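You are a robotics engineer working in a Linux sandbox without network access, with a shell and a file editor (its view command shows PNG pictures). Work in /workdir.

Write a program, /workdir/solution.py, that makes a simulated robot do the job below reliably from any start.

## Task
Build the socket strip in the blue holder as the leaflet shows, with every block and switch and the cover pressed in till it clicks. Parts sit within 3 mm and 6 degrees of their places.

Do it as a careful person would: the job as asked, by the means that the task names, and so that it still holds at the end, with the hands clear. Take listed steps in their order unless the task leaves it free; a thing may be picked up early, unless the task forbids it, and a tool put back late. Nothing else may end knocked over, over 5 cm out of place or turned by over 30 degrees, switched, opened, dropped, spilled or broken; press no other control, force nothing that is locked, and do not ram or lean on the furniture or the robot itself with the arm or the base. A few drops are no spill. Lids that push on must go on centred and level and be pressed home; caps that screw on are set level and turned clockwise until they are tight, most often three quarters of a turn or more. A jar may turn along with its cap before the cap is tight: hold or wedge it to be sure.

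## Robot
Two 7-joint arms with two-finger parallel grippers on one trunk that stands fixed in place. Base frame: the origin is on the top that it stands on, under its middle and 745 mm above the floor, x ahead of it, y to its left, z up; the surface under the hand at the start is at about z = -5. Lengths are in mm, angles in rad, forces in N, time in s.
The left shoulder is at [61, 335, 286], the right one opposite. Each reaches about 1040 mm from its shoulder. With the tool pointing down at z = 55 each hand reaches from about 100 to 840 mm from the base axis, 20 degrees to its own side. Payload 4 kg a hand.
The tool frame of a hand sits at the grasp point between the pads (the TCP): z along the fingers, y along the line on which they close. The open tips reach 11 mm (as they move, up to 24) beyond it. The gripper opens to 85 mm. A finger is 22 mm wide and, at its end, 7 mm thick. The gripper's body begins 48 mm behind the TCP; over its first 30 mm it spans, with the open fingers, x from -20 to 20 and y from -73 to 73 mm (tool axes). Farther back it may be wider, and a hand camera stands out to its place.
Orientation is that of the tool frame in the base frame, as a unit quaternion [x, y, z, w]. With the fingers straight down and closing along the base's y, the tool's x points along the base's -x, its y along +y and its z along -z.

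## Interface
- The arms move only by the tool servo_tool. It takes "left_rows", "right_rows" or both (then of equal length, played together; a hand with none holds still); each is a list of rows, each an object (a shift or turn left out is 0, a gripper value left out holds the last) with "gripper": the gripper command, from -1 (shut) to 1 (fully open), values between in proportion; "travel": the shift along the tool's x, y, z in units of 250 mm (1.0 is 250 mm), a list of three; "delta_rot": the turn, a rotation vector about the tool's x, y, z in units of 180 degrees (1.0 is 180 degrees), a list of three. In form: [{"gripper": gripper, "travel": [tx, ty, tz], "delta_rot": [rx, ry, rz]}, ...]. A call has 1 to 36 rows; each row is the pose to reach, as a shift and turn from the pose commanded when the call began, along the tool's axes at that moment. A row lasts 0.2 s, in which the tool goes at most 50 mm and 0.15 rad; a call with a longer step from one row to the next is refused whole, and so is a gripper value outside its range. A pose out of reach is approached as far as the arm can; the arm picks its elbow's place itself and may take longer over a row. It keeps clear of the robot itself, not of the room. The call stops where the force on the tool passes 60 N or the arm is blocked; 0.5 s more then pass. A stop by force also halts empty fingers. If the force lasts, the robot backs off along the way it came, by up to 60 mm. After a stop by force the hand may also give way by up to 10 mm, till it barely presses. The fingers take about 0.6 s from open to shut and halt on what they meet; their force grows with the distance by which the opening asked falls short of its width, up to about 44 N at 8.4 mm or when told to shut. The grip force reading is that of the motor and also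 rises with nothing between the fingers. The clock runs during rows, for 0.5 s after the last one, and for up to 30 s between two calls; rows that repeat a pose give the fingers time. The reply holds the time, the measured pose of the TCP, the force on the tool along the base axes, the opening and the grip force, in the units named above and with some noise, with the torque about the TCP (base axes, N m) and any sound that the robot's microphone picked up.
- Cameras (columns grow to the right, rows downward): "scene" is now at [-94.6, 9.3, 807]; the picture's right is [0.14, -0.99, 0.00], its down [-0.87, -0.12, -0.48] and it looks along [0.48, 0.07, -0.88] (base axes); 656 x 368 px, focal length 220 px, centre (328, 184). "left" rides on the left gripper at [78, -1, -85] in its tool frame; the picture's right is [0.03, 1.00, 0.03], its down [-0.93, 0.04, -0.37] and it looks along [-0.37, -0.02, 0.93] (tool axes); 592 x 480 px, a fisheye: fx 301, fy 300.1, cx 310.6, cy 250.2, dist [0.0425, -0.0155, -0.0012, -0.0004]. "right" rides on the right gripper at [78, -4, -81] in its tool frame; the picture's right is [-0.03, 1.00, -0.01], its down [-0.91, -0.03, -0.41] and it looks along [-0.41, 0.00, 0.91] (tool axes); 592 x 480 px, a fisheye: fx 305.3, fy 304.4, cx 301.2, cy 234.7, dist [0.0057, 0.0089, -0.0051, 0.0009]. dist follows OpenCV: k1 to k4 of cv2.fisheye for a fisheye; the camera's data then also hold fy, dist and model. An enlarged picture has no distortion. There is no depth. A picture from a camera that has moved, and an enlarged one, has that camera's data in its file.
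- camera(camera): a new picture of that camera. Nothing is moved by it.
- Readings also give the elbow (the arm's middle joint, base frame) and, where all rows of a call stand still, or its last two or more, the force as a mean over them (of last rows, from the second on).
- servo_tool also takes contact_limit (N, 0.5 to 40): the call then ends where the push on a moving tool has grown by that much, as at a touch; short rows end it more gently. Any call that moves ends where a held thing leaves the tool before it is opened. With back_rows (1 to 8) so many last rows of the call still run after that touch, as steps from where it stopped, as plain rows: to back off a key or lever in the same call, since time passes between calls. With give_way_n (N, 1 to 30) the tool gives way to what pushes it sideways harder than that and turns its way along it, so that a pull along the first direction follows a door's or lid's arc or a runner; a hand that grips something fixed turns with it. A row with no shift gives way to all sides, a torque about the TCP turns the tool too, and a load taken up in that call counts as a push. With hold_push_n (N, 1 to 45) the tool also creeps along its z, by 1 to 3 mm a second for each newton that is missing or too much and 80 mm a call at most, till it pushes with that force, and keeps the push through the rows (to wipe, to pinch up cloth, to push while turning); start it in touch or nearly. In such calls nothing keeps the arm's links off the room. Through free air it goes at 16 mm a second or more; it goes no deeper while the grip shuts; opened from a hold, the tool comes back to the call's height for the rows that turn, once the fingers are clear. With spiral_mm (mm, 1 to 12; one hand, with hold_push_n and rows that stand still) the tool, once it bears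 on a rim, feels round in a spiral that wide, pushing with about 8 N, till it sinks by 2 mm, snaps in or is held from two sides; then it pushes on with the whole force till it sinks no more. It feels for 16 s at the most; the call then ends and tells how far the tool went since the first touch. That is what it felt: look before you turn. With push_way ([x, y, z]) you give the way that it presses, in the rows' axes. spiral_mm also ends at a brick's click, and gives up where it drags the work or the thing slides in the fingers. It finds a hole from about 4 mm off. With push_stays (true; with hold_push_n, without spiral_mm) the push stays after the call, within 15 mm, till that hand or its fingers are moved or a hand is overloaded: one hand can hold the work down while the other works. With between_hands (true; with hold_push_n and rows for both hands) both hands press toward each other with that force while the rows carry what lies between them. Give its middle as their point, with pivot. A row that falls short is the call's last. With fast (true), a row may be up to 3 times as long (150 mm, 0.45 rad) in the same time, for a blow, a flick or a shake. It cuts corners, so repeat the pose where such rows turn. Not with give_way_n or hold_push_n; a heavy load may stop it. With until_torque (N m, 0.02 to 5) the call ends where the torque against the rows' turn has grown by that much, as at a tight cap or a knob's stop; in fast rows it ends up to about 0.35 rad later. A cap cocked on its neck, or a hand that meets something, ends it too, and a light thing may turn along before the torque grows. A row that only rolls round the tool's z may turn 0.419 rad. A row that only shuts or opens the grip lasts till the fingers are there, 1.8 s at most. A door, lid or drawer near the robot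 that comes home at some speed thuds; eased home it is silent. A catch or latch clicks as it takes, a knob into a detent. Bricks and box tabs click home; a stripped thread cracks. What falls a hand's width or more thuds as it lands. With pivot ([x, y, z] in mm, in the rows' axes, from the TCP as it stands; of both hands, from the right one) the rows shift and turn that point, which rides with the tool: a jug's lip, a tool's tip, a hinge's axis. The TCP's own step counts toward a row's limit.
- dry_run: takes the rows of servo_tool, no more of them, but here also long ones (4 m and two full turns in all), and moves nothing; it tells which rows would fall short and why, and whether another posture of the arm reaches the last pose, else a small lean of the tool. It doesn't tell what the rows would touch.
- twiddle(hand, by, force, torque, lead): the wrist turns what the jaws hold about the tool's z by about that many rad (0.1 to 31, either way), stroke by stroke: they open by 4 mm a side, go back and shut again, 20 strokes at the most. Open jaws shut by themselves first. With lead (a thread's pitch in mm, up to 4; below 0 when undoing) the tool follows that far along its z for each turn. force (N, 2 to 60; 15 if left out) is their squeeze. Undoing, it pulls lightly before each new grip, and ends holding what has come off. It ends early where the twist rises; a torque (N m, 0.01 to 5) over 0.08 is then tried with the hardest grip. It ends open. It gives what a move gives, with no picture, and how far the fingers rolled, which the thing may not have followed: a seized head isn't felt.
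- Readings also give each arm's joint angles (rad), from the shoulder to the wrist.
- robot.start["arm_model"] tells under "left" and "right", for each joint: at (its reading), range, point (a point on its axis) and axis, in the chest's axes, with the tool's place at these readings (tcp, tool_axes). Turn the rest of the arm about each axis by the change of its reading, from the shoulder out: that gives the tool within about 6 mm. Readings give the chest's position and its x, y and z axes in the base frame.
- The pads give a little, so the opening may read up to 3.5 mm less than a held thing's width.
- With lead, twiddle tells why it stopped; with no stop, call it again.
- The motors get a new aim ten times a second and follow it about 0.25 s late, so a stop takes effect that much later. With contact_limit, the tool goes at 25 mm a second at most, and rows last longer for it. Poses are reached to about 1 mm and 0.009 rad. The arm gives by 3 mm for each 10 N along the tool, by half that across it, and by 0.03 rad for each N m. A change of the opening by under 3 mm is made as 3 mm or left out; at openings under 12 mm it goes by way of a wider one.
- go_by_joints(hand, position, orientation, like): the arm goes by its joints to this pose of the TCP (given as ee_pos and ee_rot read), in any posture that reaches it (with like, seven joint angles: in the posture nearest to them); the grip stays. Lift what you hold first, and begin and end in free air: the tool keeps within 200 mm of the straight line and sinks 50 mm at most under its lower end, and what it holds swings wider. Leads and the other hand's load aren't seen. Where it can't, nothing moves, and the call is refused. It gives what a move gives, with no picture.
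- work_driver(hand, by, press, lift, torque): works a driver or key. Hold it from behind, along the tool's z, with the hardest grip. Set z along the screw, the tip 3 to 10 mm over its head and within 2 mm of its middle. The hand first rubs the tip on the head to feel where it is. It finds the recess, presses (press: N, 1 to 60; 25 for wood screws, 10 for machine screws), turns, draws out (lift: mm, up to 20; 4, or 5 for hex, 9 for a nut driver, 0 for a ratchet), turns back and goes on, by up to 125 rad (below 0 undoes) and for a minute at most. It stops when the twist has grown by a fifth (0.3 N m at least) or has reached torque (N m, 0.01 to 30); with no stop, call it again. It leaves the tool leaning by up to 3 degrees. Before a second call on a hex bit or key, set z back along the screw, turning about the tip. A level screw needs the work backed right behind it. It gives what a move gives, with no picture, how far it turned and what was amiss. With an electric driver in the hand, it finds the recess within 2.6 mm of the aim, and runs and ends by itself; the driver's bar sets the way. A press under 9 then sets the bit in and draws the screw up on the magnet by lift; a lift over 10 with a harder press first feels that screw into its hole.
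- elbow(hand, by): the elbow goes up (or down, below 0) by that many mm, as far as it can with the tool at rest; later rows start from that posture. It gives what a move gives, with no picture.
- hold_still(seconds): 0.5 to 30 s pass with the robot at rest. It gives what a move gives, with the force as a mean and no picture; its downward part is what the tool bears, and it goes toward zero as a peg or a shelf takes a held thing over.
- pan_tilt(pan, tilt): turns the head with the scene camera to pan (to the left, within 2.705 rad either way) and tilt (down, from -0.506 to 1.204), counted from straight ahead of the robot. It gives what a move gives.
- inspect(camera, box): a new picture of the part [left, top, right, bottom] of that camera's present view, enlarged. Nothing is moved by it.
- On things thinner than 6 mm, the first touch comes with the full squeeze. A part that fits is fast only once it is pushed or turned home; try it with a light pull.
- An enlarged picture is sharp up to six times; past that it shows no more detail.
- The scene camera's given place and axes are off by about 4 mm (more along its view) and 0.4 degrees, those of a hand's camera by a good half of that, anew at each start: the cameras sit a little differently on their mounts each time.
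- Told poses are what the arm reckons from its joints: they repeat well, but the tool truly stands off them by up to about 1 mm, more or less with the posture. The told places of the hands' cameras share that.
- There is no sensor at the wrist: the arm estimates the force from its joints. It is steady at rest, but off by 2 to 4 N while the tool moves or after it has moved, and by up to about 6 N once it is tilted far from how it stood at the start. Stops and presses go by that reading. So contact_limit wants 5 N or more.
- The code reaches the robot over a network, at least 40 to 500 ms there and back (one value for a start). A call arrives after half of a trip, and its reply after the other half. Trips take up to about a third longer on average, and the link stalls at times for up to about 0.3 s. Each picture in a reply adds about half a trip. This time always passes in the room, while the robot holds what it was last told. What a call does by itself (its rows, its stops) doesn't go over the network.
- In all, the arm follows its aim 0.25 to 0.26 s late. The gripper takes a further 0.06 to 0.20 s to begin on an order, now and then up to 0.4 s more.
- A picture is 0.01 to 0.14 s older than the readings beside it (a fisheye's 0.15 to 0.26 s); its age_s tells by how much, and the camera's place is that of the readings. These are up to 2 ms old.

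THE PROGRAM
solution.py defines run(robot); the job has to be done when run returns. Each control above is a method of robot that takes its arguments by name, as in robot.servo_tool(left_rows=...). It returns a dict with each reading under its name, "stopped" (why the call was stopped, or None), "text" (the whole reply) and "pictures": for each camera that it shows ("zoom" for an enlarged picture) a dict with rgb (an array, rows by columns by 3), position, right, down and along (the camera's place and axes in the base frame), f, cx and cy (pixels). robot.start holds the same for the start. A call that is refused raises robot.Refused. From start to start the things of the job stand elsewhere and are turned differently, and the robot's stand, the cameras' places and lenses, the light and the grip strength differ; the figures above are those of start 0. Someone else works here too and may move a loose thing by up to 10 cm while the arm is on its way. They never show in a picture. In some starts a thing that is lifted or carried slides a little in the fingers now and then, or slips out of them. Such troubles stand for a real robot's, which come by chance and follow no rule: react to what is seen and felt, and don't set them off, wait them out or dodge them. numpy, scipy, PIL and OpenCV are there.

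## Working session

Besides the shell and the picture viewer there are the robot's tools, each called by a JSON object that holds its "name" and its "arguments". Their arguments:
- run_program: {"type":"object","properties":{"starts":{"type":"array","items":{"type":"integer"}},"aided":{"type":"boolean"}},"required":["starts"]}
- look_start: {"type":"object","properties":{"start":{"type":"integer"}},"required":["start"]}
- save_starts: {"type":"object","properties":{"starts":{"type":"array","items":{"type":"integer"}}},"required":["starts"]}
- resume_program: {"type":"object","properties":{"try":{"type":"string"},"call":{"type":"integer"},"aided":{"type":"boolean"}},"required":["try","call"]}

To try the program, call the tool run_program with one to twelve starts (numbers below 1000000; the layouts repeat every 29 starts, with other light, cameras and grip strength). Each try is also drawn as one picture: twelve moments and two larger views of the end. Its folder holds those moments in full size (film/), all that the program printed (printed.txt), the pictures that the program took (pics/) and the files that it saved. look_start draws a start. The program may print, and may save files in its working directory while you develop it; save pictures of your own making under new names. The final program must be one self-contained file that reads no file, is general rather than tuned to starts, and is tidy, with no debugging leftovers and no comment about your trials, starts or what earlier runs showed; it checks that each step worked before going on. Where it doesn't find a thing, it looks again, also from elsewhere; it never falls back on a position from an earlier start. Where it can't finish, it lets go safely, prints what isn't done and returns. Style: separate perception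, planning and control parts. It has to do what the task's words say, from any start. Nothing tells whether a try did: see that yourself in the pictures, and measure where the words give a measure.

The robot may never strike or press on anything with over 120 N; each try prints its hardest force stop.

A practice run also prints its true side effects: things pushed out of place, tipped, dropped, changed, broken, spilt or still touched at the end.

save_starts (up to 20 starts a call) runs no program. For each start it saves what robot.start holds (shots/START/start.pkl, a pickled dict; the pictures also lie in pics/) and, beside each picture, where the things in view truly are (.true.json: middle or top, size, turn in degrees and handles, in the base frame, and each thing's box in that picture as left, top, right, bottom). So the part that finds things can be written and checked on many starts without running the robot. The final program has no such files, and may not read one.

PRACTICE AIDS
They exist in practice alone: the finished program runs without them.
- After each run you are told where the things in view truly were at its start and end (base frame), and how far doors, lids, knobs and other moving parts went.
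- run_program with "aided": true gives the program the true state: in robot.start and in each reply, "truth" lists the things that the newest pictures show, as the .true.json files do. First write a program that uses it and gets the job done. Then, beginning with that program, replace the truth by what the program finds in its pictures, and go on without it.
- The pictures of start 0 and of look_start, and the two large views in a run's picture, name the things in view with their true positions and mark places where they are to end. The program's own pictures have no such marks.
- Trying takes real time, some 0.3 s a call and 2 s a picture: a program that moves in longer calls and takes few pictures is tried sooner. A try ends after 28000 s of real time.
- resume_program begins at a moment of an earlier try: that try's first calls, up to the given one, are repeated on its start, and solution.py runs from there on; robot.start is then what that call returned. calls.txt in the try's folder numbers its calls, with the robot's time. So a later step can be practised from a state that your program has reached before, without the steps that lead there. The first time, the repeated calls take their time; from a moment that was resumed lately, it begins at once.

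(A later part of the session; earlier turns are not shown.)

```bash
cd /workdir && cat src/30_vision.py src/35_search.py
```

```text
# ======================================================================
# Perception: pictures and edge fitting
# ======================================================================

DIRECTIONS = 8


class Lens:
    """A camera (x right, y down, z along) with the optics of a picture."""

    def __init__(self, picture, camera):
        self.camera = camera
        self.f = np.array([picture["f"], picture.get("fy", picture["f"])], float)
        self.centre = np.array([picture["cx"], picture["cy"]], float) - 0.5
        self.dist = picture.get("dist") if picture.get("model") == "fisheye" else None
        self.size = np.array(np.shape(picture["rgb"])[1::-1])

    @staticmethod
    def told_pose(picture):
        u, _, vt = np.linalg.svd(np.array([picture[k] for k in ("right", "down", "along")]).T)
        return Pose(picture["position"], u @ vt)

    def project(self, points):
        local = self.camera.local(points)
        if self.dist is None:
            return local[..., :2] / np.maximum(local[..., 2:], 1.0) * self.f + self.centre
        radius = np.linalg.norm(local[..., :2], axis=-1, keepdims=True) + 1e-9
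        angle = np.arctan2(radius, local[..., 2:])
        bent = angle * (1 + sum(k * np.minimum(angle, 1.3) ** (2 * i + 2) for i, k in enumerate(self.dist)))
        return local[..., :2] / radius * bent * self.f + self.centre

    def within(self, pixels, border):
        return ((pixels >= border) & (pixels <= self.size - 1 - border)).all(-1)

    def density(self, point):
        """Pixels to a millimetre at this point."""
        return self.f[0] / max(self.camera.local(point)[2], 1.0)


class View(Lens):
    """An undistorted picture from a hand's camera, with the depths at which known boxes block it."""

    def __init__(self, picture, side, tool, mount):
        super().__init__(picture, tool @ mount)
        self.side, self.tool = side, tool
        self.rgb = np.asarray(picture["rgb"], np.float32)
        self.depths = np.full(self.size[::-1] // 2 + 1, np.inf, np.float32)
        self.softened = {}

    def block(self, boxes):
        for box in boxes:
            corners = box.corners()
            if self.camera.local(corners)[:, 2].max() < 1:
                continue
            cells = np.clip(self.project(corners) / 2, 0, self.size // 2).astype(int)
            (left, top), (right, bottom) = cells.min(0), cells.max(0) + 1
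            rays = (grid(range(left, right), range(top, bottom), [0.5])[:, :, 0] * 2 - [*self.centre, 0]) / [*self.f, 1]
            patch = self.depths[top:bottom, left:right]
            np.minimum(patch, box.entry(self.camera.p, rays @ self.camera.R.T).T, out=patch)
        return self

    def shows(self, points, border=2):
        pixels, depths = self.project(points), (points - self.camera.p) @ self.camera.R[:, 2]
        u, v = np.moveaxis(np.clip(pixels / 2 + 0.5, 0, self.size // 2).astype(int), -1, 0)
        return self.within(pixels, border) & (depths < self.depths[v, u])

    def colours(self, points):
        return sample(self.rgb, self.project(points))

    @cached_property
    def tones(self):
        """Hue, saturation and brightness, with the table's grey nearby taken as neutral and as brightness 1."""
        rgb = cv2.GaussianBlur(self.rgb, (0, 0), 0.7) + 1
        few = rgb[::4, ::4]
        lit, grey = few.max(-1) > 0.3 * np.percentile(few, 90), np.ones(3)
        for tolerance in (0.25, 0.12, 0.1):
            tint = 1 - (few / grey).min(-1) / (few / grey).max(-1)
            neutral = lit & (tint <= max(tolerance, np.percentile(tint[lit], 10)))
            grey = np.median(few[neutral], 0)
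        level, light = (few / grey).mean(-1), 1.0
        for tolerance in (0.45, 0.25):
            weight = 1.0 * (neutral & (np.abs(np.log(level / light)) < tolerance))
            light = (cv2.GaussianBlur(level * weight, (0, 0), 12) + 0.02) / (cv2.GaussianBlur(weight, (0, 0), 12) + 0.02)
        balanced = rgb / grey / cv2.resize(light, self.size)[..., None]
        return cv2.split(cv2.cvtColor(balanced.astype(np.float32), cv2.COLOR_RGB2HSV))

    @cached_property
    def bare(self):
        """A stack of one map that is 255 where the bare table shows."""
        _, saturation, brightness = self.tones
        fine, coarse = (cv2.GaussianBlur(brightness, (0, 0), sigma) for sigma in (1, 3))
        plain = (cv2.GaussianBlur(saturation, (0, 0), 1) < 0.15) & (fine > 0.5) & (fine < 1.35)
        plain &= np.abs(fine - coarse) < 0.05
        return cv2.morphologyEx(plain * np.uint8(255), cv2.MORPH_OPEN, disc(3))[None]

    def expanse(self):
        """Like bare, but only its largest patch, which leaves out the blank faces of large things."""
        unblocked = cv2.resize(np.isinf(self.depths).astype(np.uint8), self.size)
        labels = cv2.connectedComponents(self.bare[0] * unblocked)[1]
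        return (labels == np.bincount(labels.ravel(), minlength=2)[1:].argmax() + 1)[None] * np.uint8(255)

    @cached_property
    def paints(self):
        """For each paint a map of how much each pixel looks like it, from 0 to 255."""
        hue, saturation, brightness = self.tones
        maps = []
        for middle, tolerance, dull, vivid, dark, light in PAINTS.values():
            excess = [(np.abs((hue - middle + 180) % 360 - 180) - tolerance) / 10,
                      (dull - saturation) / (0.6 * dull + 0.01), (saturation - vivid) / 0.12,
                      (dark - brightness) / 0.3, (brightness - light) / 0.3]
            maps.append(np.prod([np.clip(1 - e, 0, 1) for e in excess], 0))
        return (255 * np.array(maps)).astype(np.uint8)

    @cached_property
    def slopes(self):
        """For each direction a map of how clearly an edge faces that way, from 0 to 255."""
        smooth = cv2.GaussianBlur(np.log(self.rgb + 40), (0, 0), 1.0)
        dx, dy = (cv2.Sobel(smooth, -1, *order, scale=0.125) for order in ((1, 0), (0, 1)))
        xx, xy, yy = (dx * dx).sum(-1), (dx * dy).sum(-1), (dy * dy).sum(-1)
        maps = []
        for angle in np.arange(DIRECTIONS) * np.pi / DIRECTIONS:
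            across = xx * np.cos(angle) ** 2 + xy * np.sin(2 * angle) + yy * np.sin(angle) ** 2
            maps.append((across / (xx + yy + 0.01 ** 2)) ** 4)
        return (255 * np.array(maps)).astype(np.uint8)

    def evidence(self, slack):
        """Paint and edge maps in one stack, softened so that they forgive a miss by slack pixels."""
        slack = max(1, int(round(slack)))
        if slack not in self.softened:
            maps = [*self.paints, *(cv2.dilate(slope, disc((slack + 1) // 2)) for slope in self.slopes)]
            self.softened = {slack: np.array([cv2.GaussianBlur(m, (0, 0), 0.5 * slack) for m in maps])}
        return self.softened[slack]

    def read(self, maps, channels, points):
        u, v = np.moveaxis(np.clip(self.project(points) + 0.5, 0, self.size - 1).astype(int), -1, 0)
        return maps[np.asarray(channels, int), v, u] / 255

    def trace(self, edges, pose):
        """Pixels and unit normals of a model's edges; the normals point to the brighter side."""
        pixels = self.project(pose(edges.points))
        along = unit(self.project(pose(edges.points + 0.5 * edges.tangents)) - pixels)
        normals = along[:, ::-1] * [1, -1]
        side = ((self.project(pose(edges.points + 0.5 * edges.bright)) - pixels) * normals).sum(1)
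        return pixels, normals * np.where(side < 0, -1, 1)[:, None]


def disc(radius):
    return cv2.getStructuringElement(cv2.MORPH_ELLIPSE, (2 * radius + 1,) * 2)


def sample(image, pixels):
    grid = np.asarray(pixels, np.float32).reshape(len(pixels), -1, 2)
    values = cv2.remap(image, grid, None, cv2.INTER_LINEAR, borderMode=cv2.BORDER_REPLICATE)
    return values.reshape(np.shape(pixels)[:-1] + image.shape[2:])


def match_edges(view, edges, pose, reach):
    """For each model point the sharp edge that crosses its normal within reach (mm):
    its pixel, the normal and a weight from 0 (none found) to 1."""
    pixels, normals = view.trace(edges, pose)
    span = max(2.0, reach * view.density(pose(edges.points.mean(0))))
    steps = np.arange(-int(span) - 5, int(span) + 6)
    line = pixels[:, None] + steps[None, :, None] * normals[:, None]
    sideways = (normals[:, ::-1] * [1, -1])[:, None]
    profile = sum(sample(view.rgb, line + k * sideways) for k in (-2, -1, 0, 1, 2)) / 5
    profile = np.log(profile + 40)
    slope = profile[:, 2:] - profile[:, :-2]
    sharp = slope[:, 3:-3] - (slope[:, :-6] + slope[:, 6:]) / 2
    slope = slope[:, 3:-3]
    strength = np.maximum((sharp * unit(slope)).sum(-1), 0)
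    strength = np.minimum(strength, np.linalg.norm(slope, axis=-1))
    strength[edges.bright.any(1)[:, None] & (slope.sum(-1) < 0)] = 0
    before, here, after = strength[:, :-2], strength[:, 1:-1], strength[:, 2:]
    steps = steps[5:-5]
    clear = here ** 2 / (here ** 2 + 0.06 ** 2) * ((here >= before) & (here > after))
    rows = np.arange(len(pixels))
    best = (clear * here ** 0.25 * np.exp(-0.7 * (steps / span) ** 2)).argmax(1)
    a, b, c = before[rows, best], here[rows, best], after[rows, best]
    offset = steps[best] + np.clip((a - c) / (2 * (a - 2 * b + c) - 1e-9), -0.5, 0.5)
    return pixels + offset[:, None] * normals, normals, clear[rows, best]


def fit_edges(views, model, place, spread, reaches):
    """Robust fit of a model to the edges in several views.

    model(i, x) gives the visible edges for view i with their pose, place(i, x, points) puts model
    points into the world. The parameters x have zero mean and this spread. Returns x and the share
    of the model's points that lie on an edge."""
    spread = np.maximum(np.array(spread, float), 1e-6)
    x, share = np.zeros(len(spread)), 0.0
    for reach in reaches:
        matches = []
        for i, view in enumerate(views):
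            edges, pose = model(i, x)
            if len(edges):
                moved = Edges(edges.rows.copy())
                moved.points[:] = pose.local(place(i, x, edges.points))
                density = view.density(pose(edges.points.mean(0)))
                matches.append((i, edges.points, max(0.7, 0.25 * reach * density),
                                *match_edges(view, moved, pose, reach)))
        if not matches:
            return x, 0.0

        def misses(at):
            return np.concatenate([((views[i].project(place(i, at, points)) - found) * normals).sum(1) / slack
                                   for i, points, slack, found, normals, _ in matches])

        clear = np.concatenate([match[-1] for match in matches])
        miss = misses(x)
        slopes = np.stack([(misses(x + 0.01 * step) - miss) / 0.01 for step in np.diag(spread)], 1)
        change = np.zeros(len(x))
        for loosen in (4, 2, 1, 1, 1):
            weight = clear / (1 + ((miss + slopes @ change) / loosen) ** 2) ** 2
            weighted = slopes.T * weight
            change = -np.linalg.solve(weighted @ slopes + np.eye(len(x)), weighted @ miss + x / spread)
        x = x + change * spread
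        share = float(np.mean(clear * (np.abs(misses(x)) < 1.5)))
    return x, share


def fit_pose(views, shape, pose, spread, reaches):
    """Refines the pose of a shape; the spread is along and about the shape's own axes."""
    def model(i, x):
        return shape.edges_in(views[i], pose.nudged(x)), pose.nudged(x)

    x, share = fit_edges(views, model, lambda i, x, points: pose.nudged(x)(points), spread, reaches)
    return pose.nudged(x), share


def as_seen(frame, error, points):
    """Where points seem to be to a camera on a frame that truly stands off by an error."""
    return frame(frame.nudged(error).local(points))


def camera_error(view, opening):
    """How far a hand's camera truly stands from where it is told to be, from its view of the fingers."""
    edges = pad_edges(opening)
    edges = edges[view.within(view.project(view.tool(edges.points)), 20)]
    return fit_edges([view], lambda i, x: (edges, view.tool),
                     lambda i, x, points: as_seen(view.camera, x, view.tool(points)),
                     [2.5] * 3 + [0.0045] * 3, (7, 5, 3.5, 2.5, 1.5, 0.8, 0.5))


# ======================================================================
# Perception: finding things
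# ======================================================================

TABLE_LOW, TABLE_HIGH = np.array([-40, -620]), np.array([680, 780])
NOMINAL_TABLE_Z = -5.0


def table_places(step, z, low=TABLE_LOW, high=TABLE_HIGH):
    return grid(np.arange(low[0], high[0], step), np.arange(low[1], high[1], step), [z])[:, :, 0]


def yaws(step, span=360, rest=Pose()):
    """A pose turned about the vertical in steps of some degrees."""
    return [rest.turned(EZ * angle) for angle in np.radians(np.arange(-span / 2, span / 2, step))]


def sharpest(views, point, count):
    showing = [view for view in views if view.shows(point[None], 15 * view.density(point))[0]]
    return sorted(showing, key=lambda view: -view.density(point))[:count]


def paint_cover(views, paint, places):
    """For each place the share of a paint (given by its number) in the views that show the place."""
    seen = np.array([view.shows(places) for view in views])
    shares = np.array([view.read(view.paints, paint, places) for view in views])
    return ((shares * seen).sum(0) / (seen.sum(0) + 0.5)).astype(np.float32)


def paint_peaks(views, shape, z, count):
    """The few poses at the height z in which the paints on top of a long, flat thing fit best."""
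    step, margin = 4.0, 60
    places = table_places(step, z)
    covers = {paint: np.pad(cv2.GaussianBlur(paint_cover(views, paint, places + EZ * shape.dabs[0, 2]), (0, 0), 0.6),
                            margin) for paint in set(shape.dabs[:, 6])}
    (rows, columns), peaks = places.shape[:2], []
    for rest in yaws(2):
        corners = np.round(rest(shape.dabs[:, :3])[:, :2] / step).astype(int) + margin
        score = sum(covers[paint][i:i + rows, j:j + columns] for (i, j), paint in zip(corners, shape.dabs[:, 6]))
        for _ in range(count):
            i, j = np.unravel_index(score.argmax(), score.shape)
            peaks.append((score[i, j], rest.moved(places[i, j])))
            score[max(i - 4, 0):i + 5, max(j - 4, 0):j + 5] = 0
    chosen = []
    for _, pose in sorted(peaks, key=lambda peak: -peak[0]):
        if len(chosen) < count and all(np.greater(pose.gap(other), (16, 0.2)).any() for other in chosen):
            chosen.append(pose)
    return chosen


class Template:
    """Some edges and the dabs of a shape in each of several rests (poses over the origin)."""

    def __init__(self, shape, rests):
        edges = shape.edges[::len(shape.edges) // 120 + 1]
        self.count = len(rests)
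        self.edges = Edges.join(edges.placed(rest) for rest in rests)
        self.dabs = np.concatenate([np.hstack([rest(shape.dabs[:, :3]), shape.dabs[:, 3:6] @ rest.R.T, shape.dabs[:, 6:]])
                                    for rest in rests])

    def scores(self, views, places, slack):
        """How well each rest fits the views at each of some places that lie close together."""
        middle, sums, counts = places.mean(0), np.zeros((2, self.count, len(places))), np.zeros((2, self.count, 1))
        for view in views:
            eye, maps = view.camera.p - middle, view.evidence(slack * view.f[0] / view.camera.p[2])
            angles = np.round(heading(view.trace(self.edges, Pose(middle))[1].T) * DIRECTIONS / np.pi) % DIRECTIONS
            cues = [(self.edges.points, self.edges.facing(eye), len(PAINTS) + angles),
                    (self.dabs[:, :3], self.dabs[:, 3:6] @ unit(eye) > 0.25, self.dabs[:, 6])]
            for k, (points, facing, channels) in enumerate(cues):
                shown = facing & view.shows(points + middle, 15)
                owners = np.repeat(np.eye(self.count), len(shown) // self.count, 1)[:, shown]
                sums[k] += owners @ view.read(maps, channels[shown], points[shown] + places[:, None]).T
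                counts[k] += owners.sum(1, keepdims=True)
        return (sums / (counts + [[[40]], [[2]]])).mean(0)


def rough_poses(views, shape, rests, places, slack):
    """For each patch of the places the best placement of a shape, the best first."""
    template, found = Template(shape, rests), []
    while len(places):
        close = np.abs(places - places[0] - 30 * EX).max(1) < 36
        patch, places = places[close], places[~close]
        scores = template.scores(sharpest(views, patch.mean(0), 4), patch, slack)
        rest, place = np.unravel_index(scores.argmax(), scores.shape)
        found.append((scores.max(), rests[rest].moved(patch[place])))
    return [pose for _, pose in sorted(found, key=lambda entry: -entry[0])]


def fit_level(views, shape, pose, reaches, rise=0.0):
    """Refines the pose of a thing that rests on a level top."""
    shift, swivel = 2 * reaches[0], 2 * reaches[0] / np.linalg.norm(shape.half)

    def posed(x):
        return pose.turned(EZ * x[3]).moved(x[:3])

    x, share = fit_edges(views, lambda i, x: (shape.edges_in(views[i], posed(x)), posed(x)),
                         lambda i, x, points: posed(x)(points), (shift, shift, rise, swivel), reaches)
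    return posed(x), share


def likeness(views, shape, pose):
    """From 0 to 1, how well both the outline and the colours in the views agree with a pose."""
    hits, colours = [np.zeros(len(shape.edges) // 20)], [[0.5]]
    for view in views:
        edges, dabs = shape.edges_in(view, pose), shape.dabs_in(view, pose)
        if len(edges):
            hits.append(match_edges(view, edges, pose, 0.6)[2])
        colours.append(view.read(view.paints, dabs[:, 6], pose(dabs[:, :3])))
    return np.concatenate(hits).mean() * (0.2 + 0.8 * np.concatenate(colours).mean())


def best_fit(views, shape, poses, reaches):
    """The likeness and pose of the best among some rough poses, after each is refined."""
    fits = [(-1.0, None)]
    for pose in poses:
        chosen = sharpest(views, pose.p, 5)
        pose = fit_level(chosen, shape, pose, reaches)[0]
        fits.append((likeness(chosen, shape, pose), pose))
    return max(fits, key=lambda fit: fit[0])


def find_flat(views, shape, z, count=6):
    """Likeness and pose of a long, flat thing whose origin is at the height z."""
    return best_fit(views, shape, paint_peaks(views, shape, z, count), (8, 6, 4, 3, 2, 1.5))


def rough_base(views):
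    """Likeness, pose and scale of the base in its blue holder."""
    return max(((*find_flat(views, base_shape().at_scale(scale), NOMINAL_TABLE_Z - TABLE_Z * scale, 2), scale)
                for scale in (0.9, 0.94, 0.98, 1.02, 1.06, 1.1)), key=lambda fit: fit[0])


def find_leaflet(views, base, table_z):
    """Likeness and pose of the leaflet that stands behind the base."""
    shape, rests = leaflet_shape(), yaws(3, 72, Pose().turned(EY * (LEAFLET_LEAN - QUARTER)))
    places = table_places(9, table_z, base.p + (120, -400, 0), base.p + (450, 400, 0)).reshape(-1, 3)
    return best_fit(views, shape, rough_poses(views, shape, rests, places, 6)[:6], (12, 8, 5, 3, 2))


def block_rests(shape):
    """Every way in which a block can rest on the table at the origin, in steps of 15 degrees."""
    faces = [(Pose(), 180), (Pose().turned(EY * QUARTER), 360), (Pose().turned(EX * QUARTER), 360)]
    if shape.half[0] == shape.half[1]:
        faces.pop()
    return [rest for face, span in faces for rest in yaws(15, span, face.raised(np.abs(face.R[2]) @ shape.half))]


def bare_cover(views, places):
    """For each place on the table 1 where a view shows it bare, 0 where none does, a half where none shows it."""
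    seen = np.array([view.shows(places) for view in views])
    bare = np.array([view.read(view.bare, 0, places) for view in views])
    return np.where(seen.any(0), (bare * seen).max(0), 0.5)


def standing_free(views, shape, pose):
    """The share of the table close round a block that is bare."""
    up = np.abs(pose.R[2]) > 0.7
    ring = shape.body.grown(np.where(up, -99, 7)).placed(pose).surface(5)
    ring = ring[shape.body.placed(pose).distance(ring) > 6]
    return bare_cover(views, ring - EZ * shape.half[up]).mean()


def island_map(views, places):
    """Which of the places (4 mm apart) have something small on them, with bare table round it."""
    bare = bare_cover(views, places).astype(np.float32)
    rings = [disc(radius) - np.pad(disc(radius - 1), 1) for radius in (6, 7, 9)]
    free = np.max([cv2.filter2D(bare, -1, ring / ring.sum()) for ring in rings], 0)
    covered = np.max([(1 - view.read(view.bare, 0, places)) * view.shows(places) for view in views], 0)
    return (free > 0.6) & (cv2.blur(covered, (7, 7)) > 0.5)


def block_sightings(views, shape, paint, places, islands):
    """Likeness and pose for each of the places that may show a certain block."""
    cover = paint_cover(views, list(PAINTS).index(paint), places + EZ * 1.5 * shape.half.min())
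    likely = places[islands & (cv2.dilate(cover, disc(5)) > 0.15)]
    fits = [best_fit(views, shape, [pose], (4, 3, 2, 1.5))
            for pose in rough_poses(views, shape, block_rests(shape), likely, 3)
            if standing_free(views, shape, pose) > 0.55]
    return [(score * standing_free(views, shape, pose), pose) for score, pose in fits]


def mark_evidence(view, shape, pose):
    """Above 0 if the marks that should be seen in this pose are there, below 0 if they are missing."""
    marks = shape.edges_in(view, pose, shape.marks)
    return (match_edges(view, marks, pose, 0.5)[2] - 0.3).sum() / (len(marks) + 10) if len(marks) else 0.0


def sort_out_faces(views, shape, pose):
    """Likeness and pose of a block after trying every way of laying it in the place where it was seen."""
    level, fits = pose.R[:, np.abs(pose.R[2]).argmin()], []
    foot = pose.p - EZ * (np.abs(pose.R[2]) @ shape.half)
    for tip, span in ((EX * 0, 180), (EX * np.pi, 180), (EY * QUARTER, 360), (EX * QUARTER, 360)):
        face = Pose(foot).turned(tip).turned(EZ * heading(level))
        for rest in yaws(90, span, face.raised(np.abs(face.R[2]) @ shape.half)):
            score, fit = best_fit(views, shape, [rest], (5, 3.5, 2.5, 1.5, 1, 0.6))
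            fits.append((score + 0.5 * np.mean([mark_evidence(view, shape, fit) for view in views]), score, fit))
    return max(fits, key=lambda fit: fit[0])[1:]
```

```bash
cd /workdir && cat src/38_clutter.py src/40_bench.py src/50_space.py src/55_plan.py
```

```text
class Clutter:
    """The room taken by things that are not part of the kit. Till it is mapped, that is all the low air."""

    STEP, LOW, TALL = 6.0, 150.0, 275.0

    def __init__(self):
        self.gaps = self.origin = self.spots = None

    def distance(self, points):
        if self.gaps is None:
            return points[:, 2] - self.TALL
        return map_coordinates(self.gaps, (points - self.origin).T / self.STEP, order=1, cval=999.0)

    def map(self, views, known, table_z):
        """Takes as clutter what stands where the views should show either the table or a known box.

        Wide areas without table are tall things if they are pale, and else the room beyond its edge."""
        places = table_places(self.STEP, table_z, TABLE_LOW - 120, TABLE_HIGH + 60)
        heights = np.arange(0, self.TALL + 100, self.STEP)
        cells = places[:, :, None] + heights[:, None] * EZ
        solid = np.broadcast_to(heights < self.TALL, cells.shape[:3]).copy()
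        for view in views:
            solid[solid] = ~view.block(known).shows(cells[solid]) | (view.read(view.bare, 0, cells[solid]) == 0)
            view.block(box.grown(7) for box in known)
        table = np.any([view.read(view.expanse(), 0, places) * view.shows(places) for view in views], 0)
        table |= np.any([box.distance(places) < 30 for box in known], 0)
        wide = cv2.morphologyEx(np.uint8(~table), cv2.MORPH_OPEN, disc(9))
        pale = cv2.blur(sum(paint_cover(views, list(PAINTS).index(paint), places) for paint in ("grey", "white")), (9, 9))
        tall = cv2.dilate(cv2.erode(wide * (pale > 0.4), disc(4)), disc(10))[..., None] > 0
        low = solid & (heights < self.LOW) & (tall | (cv2.dilate(wide, disc(3))[..., None] == 0))
        low[low] = np.sum([view.shows(cells[low]) for view in views], 0) > 1
        lumps = label(low, np.ones((3, 3, 3)))[0]
        standing = lumps[:, :, 0][cv2.erode(np.uint8(low[:, :, 0] & (places[..., 0] > 0)), disc(1)) > 0]
        taken = (solid & tall) | np.isin(lumps, standing)
        taken[0, 0, 0] = True
        self.spots = places[::3, ::3][cv2.dilate(wide, disc(12))[::3, ::3] == 0]
        self.gaps, self.origin = (distance_transform_edt(~taken) - 0.5) * self.STEP, cells[0, 0, 0]


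# ======================================================================
# Perception: what is where on the bench
# ======================================================================

LEAST_LIKENESS = 0.42


class Thing:
    """Something on the bench; its pose is None while it is not known where it is.

    A part of the strip also has a seat, its pose in the base's frame, which it first enters and then is pressed into."""

    def __init__(self, kind, shape, colour=None):
        self.kind, self.shape, self.colour = kind, shape, colour
        self.pose = self.seat = None
        self.examined = self.entered = self.seated = False

    def __str__(self):
        return f"{self.colour} {self.kind}" if self.colour else self.kind

    def solids(self):
        return [box.placed(self.pose) for box in self.shape.solids] if self.pose else []

    def overlaps(self, other, pose):
        """Whether another thing in that pose would take the same room as this one."""
        points = other.shape.body.grown(-4).placed(pose).surface(8)
        return any(box.distance(points).min() < 0 for box in self.solids())


class Bench:
    """The table with the kit and whatever else stands on it."""

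    def __init__(self):
        self.scale, self.table_z, self.clutter = 1.0, NOMINAL_TABLE_Z, Clutter()
        self.base, self.rack = Thing("base", base_shape()), Thing("rack", rack_shape())
        self.leaflet, self.cover = Thing("leaflet", leaflet_shape()), Thing("cover", cover_shape())
        self.rails = [Thing("rail", rail_shape()) for _ in range(2)]
        self.blocks = [Thing(kind, block_shape(kind, None)) for kind in POCKETS if kind != "switch"]
        self.blocks += [Thing("switch", block_shape("switch", colour), colour) for colour in SWITCH_COLOURS]
        self.parts = [*self.rails, *self.blocks, self.cover]
        self.kit = [self.base, self.rack, *self.parts]

    def solids(self, but=()):
        return [box for thing in (self.leaflet, *self.kit) if thing not in but for box in thing.solids()]

    def assembly(self):
        """The shape of the base with what has been built into it."""
        return assembly_shape([(self.base.shape, Pose())] + [(part.shape, part.seat) for part in self.parts if part.seated])

    def rescale(self, scale):
        self.scale = scale
        for thing in self.kit:
            thing.shape = thing.shape.at_scale(scale)

    def find_fixtures(self, views):
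        """Finds the base, the rack and the leaflet, and with them the kit's scale; tells whether it did."""
        score, base, scale = rough_base(views)
        self.rescale(scale)
        fits = [(score, base), find_flat(views, self.rack.shape, self.table_z + self.rack.shape.half[2]),
                find_leaflet(views, base, self.table_z)]
        if min(score for score, _ in fits) > LEAST_LIKENESS:
            self.base.pose, self.rack.pose, self.leaflet.pose = (pose for _, pose in fits)
            self.adjust(views, [self.base, self.rack], (8, 6, 4, 3, 2, 1.5))
        return self.base.pose is not None

    def adjust(self, views, things, reaches):
        """Fits the things, the kit's scale, the table's height and the tilt of each camera all together."""
        pairs = [(view, k) for view in views for k, thing in enumerate(things)
                 if len(thing.shape.edges_in(view, thing.pose)) > 20]
        spread = [8, 0.03] + [0.005, 0.005, 0.001] * 2
        spread += [value for thing in things for value in (8, 8, 0.5, 8 / thing.shape.half.max())]

        def error(view, x):
            return np.r_[0, 0, 0, x[2:5] if view.side == "left" else x[5:8]]

        def posed(k, x):
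            own, pose = x[8:].reshape(-1, 4)[k], things[k].pose
            return pose.turned(EZ * own[3]).moved(own[:3]).raised(x[0] + x[1] * (pose.p[2] - self.table_z))

        def model(i, x):
            view, k = pairs[i]
            return things[k].shape.edges_in(view, posed(k, x)), posed(k, x)

        def place(i, x, points):
            view, k = pairs[i]
            return as_seen(view.tool, error(view, x), posed(k, x)(points * (1 + x[1])))

        x, _ = fit_edges([view for view, _ in pairs], model, place, spread, reaches)
        for view in views:
            view.camera = view.tool.nudged(error(view, x)) @ view.tool.inverse() @ view.camera
        for k, thing in enumerate(things):
            thing.pose = posed(k, x)
        self.table_z += x[0]
        self.rescale(self.scale * (1 + x[1]))

    def find_parts(self, views):
        """Checks that the loose parts are where they were, and searches for the others."""
        for part in (*self.blocks, self.cover):
            if part.pose and not part.entered:
                score, pose = best_fit(views, part.shape, [part.pose], (4, 3, 2, 1.5))
                part.pose = pose if score > LEAST_LIKENESS + 0.1 and pose.gap(part.pose)[0] < 5 else None
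        places = table_places(4, self.table_z)
        islands, sightings = island_map(views, places), []
        lost = [part for part in self.blocks if not part.pose]
        for part in {str(part): part for part in lost}.values():
            fits = block_sightings(views, part.shape, part.colour or KEY_PAINTS[part.kind], places, islands)
            sightings += [(*fit, twin) for fit in fits for twin in lost if str(twin) == str(part)]
        if not self.cover.pose:
            sightings.append((*find_flat(views, self.cover.shape, self.table_z + self.cover.shape.half[2]), self.cover))
        for score, pose, part in sorted(sightings, key=lambda sighting: -sighting[0]):
            if score > LEAST_LIKENESS and not part.pose and not any(other.overlaps(part, pose) for other in self.kit):
                part.pose, part.examined = pose, False

    def find_rails(self, views):
        for rail, y in zip(self.rails, (RACK_SLOT_Y, -RACK_SLOT_Y)):
            if not rail.pose:
                slot = self.rack.pose @ Pose(np.array([0, y, RACK_RAIL_Z]) * self.scale)
                score, pose = best_fit(views, rail.shape, [slot], (1,))
                log('rail',score,pose.p-slot.p)  #dbg
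                rail.pose = slot if score > LEAST_LIKENESS else None


def read_leaflet(view, leaflet):
    """The order of the switches' colours in the leaflet's view from above, or None if it is unclear."""
    channels = np.array([list(PAINTS).index(colour) for colour in SWITCH_COLOURS])
    shifts, patch = grid((-4, 0, 4), range(-12, 13), [0]).reshape(-1, 3), grid((-2, 0, 2), (-1, 1), [0]).reshape(-1, 3)
    points = leaflet(shifts[:, None, None] + np.array(LEAFLET_SWITCH_SPOTS)[:, None] + patch)
    shares = np.array([view.read(view.paints, channel, points).mean(-1) for channel in channels])
    scores = {order: shares[order, :, range(4)].mean(0).max() for order in permutations(range(4))}
    best, second = sorted(scores, key=scores.get, reverse=True)[:2]
    log('leaflet',best,scores[best],scores[second])  #dbg
    return [SWITCH_COLOURS[k] for k in best] if scores[best] > max(0.5, scores[second] + 0.15) else None


# ======================================================================
# Planning: free space and ways through it
# ======================================================================

CARRY_HEIGHT = 95.0
SIGHT_LINE = unit((-0.25, 0, 1))


class Space:
    """The room that one arm has among solids, clutter and its own stand."""

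    def __init__(self, chain, solids, clutter, table_z):
        self.chain, self.clutter, self.table_z = chain, clutter, table_z
        self.origins = np.array([box.pose.p for box in solids])[:, None]
        self.axes = np.array([box.pose.R for box in solids])
        self.halves = np.array([box.half for box in solids])[:, None]
        self.radii = np.array([box.radius for box in solids])[:, None]

    def to_solids(self, points, which=slice(None)):
        d = np.abs((points - self.origins[which]) @ self.axes[which]) - self.halves[which]
        return np.linalg.norm(np.maximum(d, 0), axis=-1) + np.minimum(d.max(-1), 0) - self.radii[which]

    def gaps(self, points, which=slice(None)):
        return np.minimum(self.to_solids(points, which).min(0, initial=np.inf), self.clutter.distance(points))

    def room(self, balls):
        """The least gap between these balls and anything else; gaps over 30 mm are not told apart."""
        points, radii = balls[:, :3], balls[:, 3]
        middle = points.mean(0, keepdims=True)
        near = self.to_solids(middle)[:, 0] < (np.linalg.norm(points - middle, axis=1) + radii).max() + 30
        return min((self.gaps(points, near) - radii).min(), 30.0)

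    def clearance(self, q, opening, load=None):
        """The least gap round the hand, the forearm and a load (points in the tool's frame)."""
        elbow, wrist, tool = self.chain.links(q)
        hand = hand_balls(round(opening))
        if load is not None:
            hand = np.concatenate([as_balls(load, 0), hand])
        hand = np.column_stack([tool(hand[:, :3]), hand[:, 3]])
        if (hand[:, 2] - hand[:, 3]).min() < self.table_z + 1.5:
            return -1.0
        arm = as_balls(np.concatenate([np.linspace(wrist, elbow, 6), [(elbow + self.chain.shoulder) / 2]]), 55)
        own = min((box.distance(hand[:, :3]) - hand[:, 3]).min() for box in self.chain.stand(q))
        slim = hand[:, 3] < 10
        return min(own, self.room(hand[slim]), self.room(np.concatenate([hand[~slim], arm])))

    def descent(self, tool, bend, opening, least):
        """The least clearance on the way straight down to a tool pose; -1 if under least or out of reach."""
        rise = self.lifted(tool).p[2] - tool.p[2]
        postures = [self.chain.posture(tool.raised(rise * share), bend) for share in (0, 1, 0.3, 0.65, -0.15)]
        if any(q is None for q in postures) or np.abs(postures[0] - postures[1]).max() > 0.9:
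            return -1.0
        gaps = []
        for q in postures[:-1]:
            gaps.append(self.clearance(q, opening))
            if gaps[-1] < least:
                return -1.0
        return min(gaps)

    def lifted(self, tool):
        return tool.raised(max(0.0, self.table_z + CARRY_HEIGHT - tool(FINGERTIPS)[2]))

    def way(self, start, goal, opening, load=None):
        """Postures that lead from start to goal with the joints turning evenly in between, or None."""
        a, b = (self.chain.tool(q)(FINGERTIPS) for q in (start, goal))
        aside = unit(np.cross(EZ, b - a + 1e-3))
        least = min(8.0, *(self.clearance(q, opening, load) - 1 for q in (start, goal)))
        for rise, bulge, count in product((0, 60, 150, 260), (0, 90, -90, 200, -200), (1, 2, 4, 7)):
            if count == 1 and (rise or bulge):
                continue
            shares = (1 - np.cos(np.linspace(0, np.pi, count + 1))) / 2 if rise else np.linspace(0, 1, count + 1)
            stops = [self.chain.with_tips_at(start + (goal - start) * share,
                                             a + (b - a) * share + EZ * rise + aside * bulge * np.sin(np.pi * share))
                     for share in shares[1:-1]] + [goal]
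            postures = [q for here, there in zip([start] + stops, stops)
                        for q in np.linspace(here, there, int(np.abs(there - here) @ JOINT_LEVERS / 25) + 2)[1:]]
            heights = [self.chain.tool(q)(FINGERTIPS)[2] for q in postures]
            if min(a[2], b[2]) - 15 < min(heights) and max(heights) < max(a[2], b[2]) + rise + 30 and all(
                    self.clearance(q, opening, load) > least for q in postures[::5] + postures):
                return stops
        return None


def viewpoint(mount, eye, target, yaw=0.0):
    """The tool pose from which the hand's camera looks from eye at target, past the fingers."""
    upright = turn(EZ * yaw) @ FINGERS_DOWN
    R = swing(upright @ SIGHT_LINE, unit(np.subtract(target, eye))) @ upright
    return Pose(eye - R @ mount.p, R)


# ======================================================================
# Planning: grasps and carries
# ======================================================================

SIDES = ("left", "right")
BACK_WALL = Box.between((730, -2000, -100), (900, 2000, 1500))
FINGER_MARGIN, LEAST_ENTRY = 5.0, 3.3
CARRY_COST, CHANGE_OF_HANDS_COST = 30.0, 12.0

# Where the camera stands for a survey, where it looks and how the hand is turned; an idle arm waits at its last.
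SURVEY_HEIGHT = 430.0
STATIONS = {"right": [((330, -60), (350, -110), 70), ((220, -130), (180, -70), -70),
                      ((320, -380), (330, -300), -70), ((300, -600), (280, -420), 0)],
            "left": [((340, 130), (370, 130), -70), ((220, 130), (190, 80), 70), ((330, 400), (350, 380), 70),
                     ((340, 400), (290, 420), -60), ((240, 620), (240, 480), 0)]}


class Grasp:
    """A way for one hand to hold a part; hold is the tool's pose in the part's frame."""

    def __init__(self, side, hold, width, cost=0.0):
        self.side, self.hold, self.width, self.cost = side, hold, width, cost
        self.opening = max(width + 2 * FINGER_MARGIN, 13.0)


class Visit:
    """A hand coming down to a part's pose with a grasp, from the posture q above it."""

    def __init__(self, grasp, pose, q, into_seat=False):
        self.grasp, self.pose, self.q, self.into_seat = grasp, pose, q, into_seat


def grasps_of(shape):
    """Grasps across each axis of a box-like part, from all round, that leave room for the table."""
    corners = np.concatenate([box.corners() for box in shape.solids])
    middle, half = (corners.max(0) + corners.min(0)) / 2, shape.half
    angles = np.radians(np.add.outer((0, 90, 180, 270), (0, 10, 20, 27, 40, 50, 63, 70, 80)).ravel())
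    for axis, sign, angle, depth in product(range(3), (1, -1), angles, (12.0, 6.5)):
        closing, width = np.eye(3)[axis] * sign, np.ptp(corners[:, axis])
        approach = turn(np.eye(3)[axis] * angle)[:, axis - 1]
        corner = PAD_HALF_WIDTH * np.sqrt(np.maximum(1 - approach ** 2, 0))
        depths = np.minimum(depth - 0.5 * corner * (depth < 10), 2 * half - 2.3 - corner)
        tips = np.where((np.abs(approach) > 0.4) & (half < 40), np.sign(approach) * (depths - half), 0)
        tips[axis] = middle[axis]
        if width < FULL_OPENING - 2 * FINGER_MARGIN:
            hold = Pose(tips - approach * tip_reach(width), np.array([np.cross(closing, approach), closing, approach]).T)
            yield from (Grasp(side, hold, width, (1, 0, 10)[axis] + 5 * (depth < 10)) for side in SIDES)


def lean_of(tool):
    """The angle in degrees between the fingers and straight down."""
    return np.degrees(np.arccos(np.clip(-tool.R[2, 2], -1, 1)))


def effort(start, goal):
    return 2.0 * np.abs(goal - start).max() + np.abs(goal - start) @ JOINT_LEVERS / 600


def entry_height(part, scale):
    """How far above its seat a part is when its foot is level with the rim of the base."""
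    return RIM_Z * scale + part.shape.half[2] - part.seat.p[2]


class Planner:
    """Chooses hands, grasps and postures from the arms' present postures and what is on the bench."""

    def __init__(self, bench, arms):
        self.bench, self.arms = bench, arms
        self.waiting = {side: self.station(side, *STATIONS[side][-1]) for side in SIDES}

    def station(self, side, eye, target, yaw):
        arm = self.arms[side]
        return arm.chain.posture(viewpoint(arm.mount, np.array([*eye, SURVEY_HEIGHT]), (*target, 0), np.radians(yaw)), 1)

    def other(self, side):
        return self.arms[SIDES[side == "left"]]

    def is_waiting(self, arm):
        return arm.tool.gap(arm.chain.tool(self.waiting[arm.side]))[0] < 10

    def space(self, side, but=(), other_q=None):
        """The room for one arm, with the other one waiting unless its posture is given."""
        other = self.other(side)
        solids = other.chain.solids(self.waiting[other.side] if other_q is None else other_q)
        return Space(self.arms[side].chain, [*solids, *MAST, BACK_WALL, *self.bench.solids(but)],
                     self.bench.clutter, self.bench.table_z)

    def postures(self, side, tool, after=None):
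        """The postures that reach a tool pose, each with the cost of getting there now or after a visit."""
        if after and after.grasp.side == side:
            start, cost = after.q, 0.0
        else:
            start, cost = self.arms[side].q, CHANGE_OF_HANDS_COST * bool(after or not self.is_waiting(self.other(side)))
        found = (self.arms[side].chain.posture(tool, bend) for bend in (1, -1))
        return [(cost + effort(start, q), q) for q in found if q is not None and abs(q[5]) > 0.25]

    def rests(self, part, space):
        """Poses in which a block can be set down on a free spot, near its way to the base."""
        if part not in self.bench.blocks:
            return []
        spots, goal = self.bench.clutter.spots, (self.bench.base.pose @ part.seat).p
        room = np.minimum(space.gaps(spots + 8 * EZ), space.gaps(spots + 60 * EZ))
        detour = np.linalg.norm(spots - part.pose.p, axis=1) + np.linalg.norm(spots - goal, axis=1)
        merit, chosen = np.minimum(room, 80) - 0.06 * detour, []
        for spot in spots[room > 38][np.argsort(-merit[room > 38])]:
            if len(chosen) < 10 and all(np.linalg.norm(spot - other) > 90 for other in chosen):
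                chosen.append(spot)
        faces = [Pose(R=self.bench.base.pose.R @ turn(axis * QUARTER)) for axis in (0 * EX, EX, -EX, EY, -EY)]
        return [rest for face in faces for spot in chosen
                for rest in yaws(45, rest=face.moved(spot).raised(np.abs(face.R[2]) @ part.shape.half))]

    def hazard(self, space, part, visit):
        """The cost of a visit's lack of room; infinite if the hand does not fit."""
        tool, least = visit.pose @ visit.grasp.hold, 1.5
        if visit.into_seat:
            tool, least = tool.raised(entry_height(part, self.bench.scale) - LEAST_ENTRY), 0.7
        gap = space.descent(tool, np.sign(visit.q[5]), visit.grasp.opening, least)
        return np.inf if gap < least else max(0.0, 7 - gap) * (0.5 if visit.into_seat else 2)

    def route(self, part):
        """The cheapest chain of visits, taking and leaving by turns, that brings a part into its seat."""
        spaces = {side: self.space(side, [part]) for side in SIDES}
        grasps, rests = list(grasps_of(part.shape)), self.rests(part, spaces["left"])
        seats = yaws(180, rest=self.bench.base.pose @ part.seat)[part.kind == "cover":]

        def next_visits(chain):
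            last = chain[-1] if chain else None
            if len(chain) % 2:
                options = [(last.grasp, pose) for pose in seats + rests]
            else:
                options = [(grasp, last.pose if last else part.pose) for grasp in grasps]
            for grasp, pose in options:
                _, slant, down = pose.R[2] @ grasp.hold.R
                into_seat = pose in seats
                if abs(slant) < 0.3 and down < (-0.85 if into_seat else -0.4):
                    tool = spaces[grasp.side].lifted(pose @ grasp.hold)
                    cost = (lean_of(tool) / 10) ** 2 * (5 if into_seat else 0.2) + (CARRY_COST + grasp.cost) / 2
                    for travel, q in self.postures(grasp.side, tool, last):
                        yield cost + travel, Visit(grasp, pose, q, into_seat)

        def still_to_pay(chain):
            if len(chain) % 2:
                carries = 0.5 + np.searchsorted((30, 66, 156), lean_of(chain[-1].grasp.hold))
            else:
                carries = 0 if chain[-1].into_seat else 2 - round(chain[-1].pose.R[2, 2])
            return 1.4 * CARRY_COST * carries

        order, done = count(), set()
        queue = [(0.0, next(order), 0.0, [], True)]
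        while queue and len(done) < 250:
            _, _, cost, chain, checked = heappop(queue)
            state = chain and (chain[-1].grasp if len(chain) % 2 else chain[-1].pose) or None
            if state in done:
                continue
            if not checked:
                steps = [(self.hazard(spaces[chain[-1].grasp.side], part, chain[-1]), chain)]
            elif chain and chain[-1].into_seat:
                log('route',part,cost,len(done),[(v.grasp.side[0],round(lean_of(v.pose@v.grasp.hold)),round(v.grasp.width),int(v.grasp.cost),*v.pose.p[:2].round().astype(int).tolist()) for v in chain])  #dbg
                return chain
            else:
                done.add(state)
                steps = [(extra, chain + [visit]) for extra, visit in next_visits(chain)]
            for extra, longer in steps:
                if extra < np.inf:
                    heappush(queue, (cost + extra + still_to_pay(longer), next(order), cost + extra, longer, not checked))
        return None

    def press(self, part, point):
        """Side, posture above and tool pose for pressing on a point of a part with shut fingers, or None."""
        spaces, options = {side: self.space(side, self.bench.parts) for side in SIDES}, []
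        for side, yaw, lean in product(SIDES, range(0, 360, 90), (0, 10, -10, 20, -20, 27, -27)):
            R = self.bench.base.pose.R @ turn(EZ * np.radians(yaw)) @ turn(EY * np.radians(lean)) @ FINGERS_DOWN
            lowest = EZ * tip_reach(0) - EX * PAD_HALF_WIDTH * np.sign(lean and R[2, 0])
            tool = Pose(point - R @ lowest, R)
            options += [(cost + (lean / 10) ** 2 * 8, side, q, tool)
                        for cost, q in self.postures(side, spaces[side].lifted(tool))]
        for _, side, q, tool in sorted(options, key=lambda option: option[0]):
            if spaces[side].descent(tool, np.sign(q[5]), 0, 2.0) > 0:
                return side, q, tool
        return None

    def outlook(self, point, sights):
        """Side and posture from which a camera sees a point from one of some offsets, or None."""
        options = []
        for side, sight, yaw in product(SIDES, sights, np.radians(range(0, 360, 45))):
            tool = viewpoint(self.arms[side].mount, point + sight, point, yaw)
            options += [(cost + lean_of(tool) / 20, side, q, sight) for cost, q in self.postures(side, tool)]
        for _, side, q, sight in sorted(options, key=lambda option: option[0]):
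            space, ray = self.space(side), point + np.linspace(50 * unit(sight), sight, 30)
            stand = min(box.distance(ray).min() for box in self.arms[side].chain.stand(q))
            if min(stand, space.gaps(ray).min()) > 15 and space.clearance(q, FULL_OPENING) > 20:
                return side, q
        return None
```

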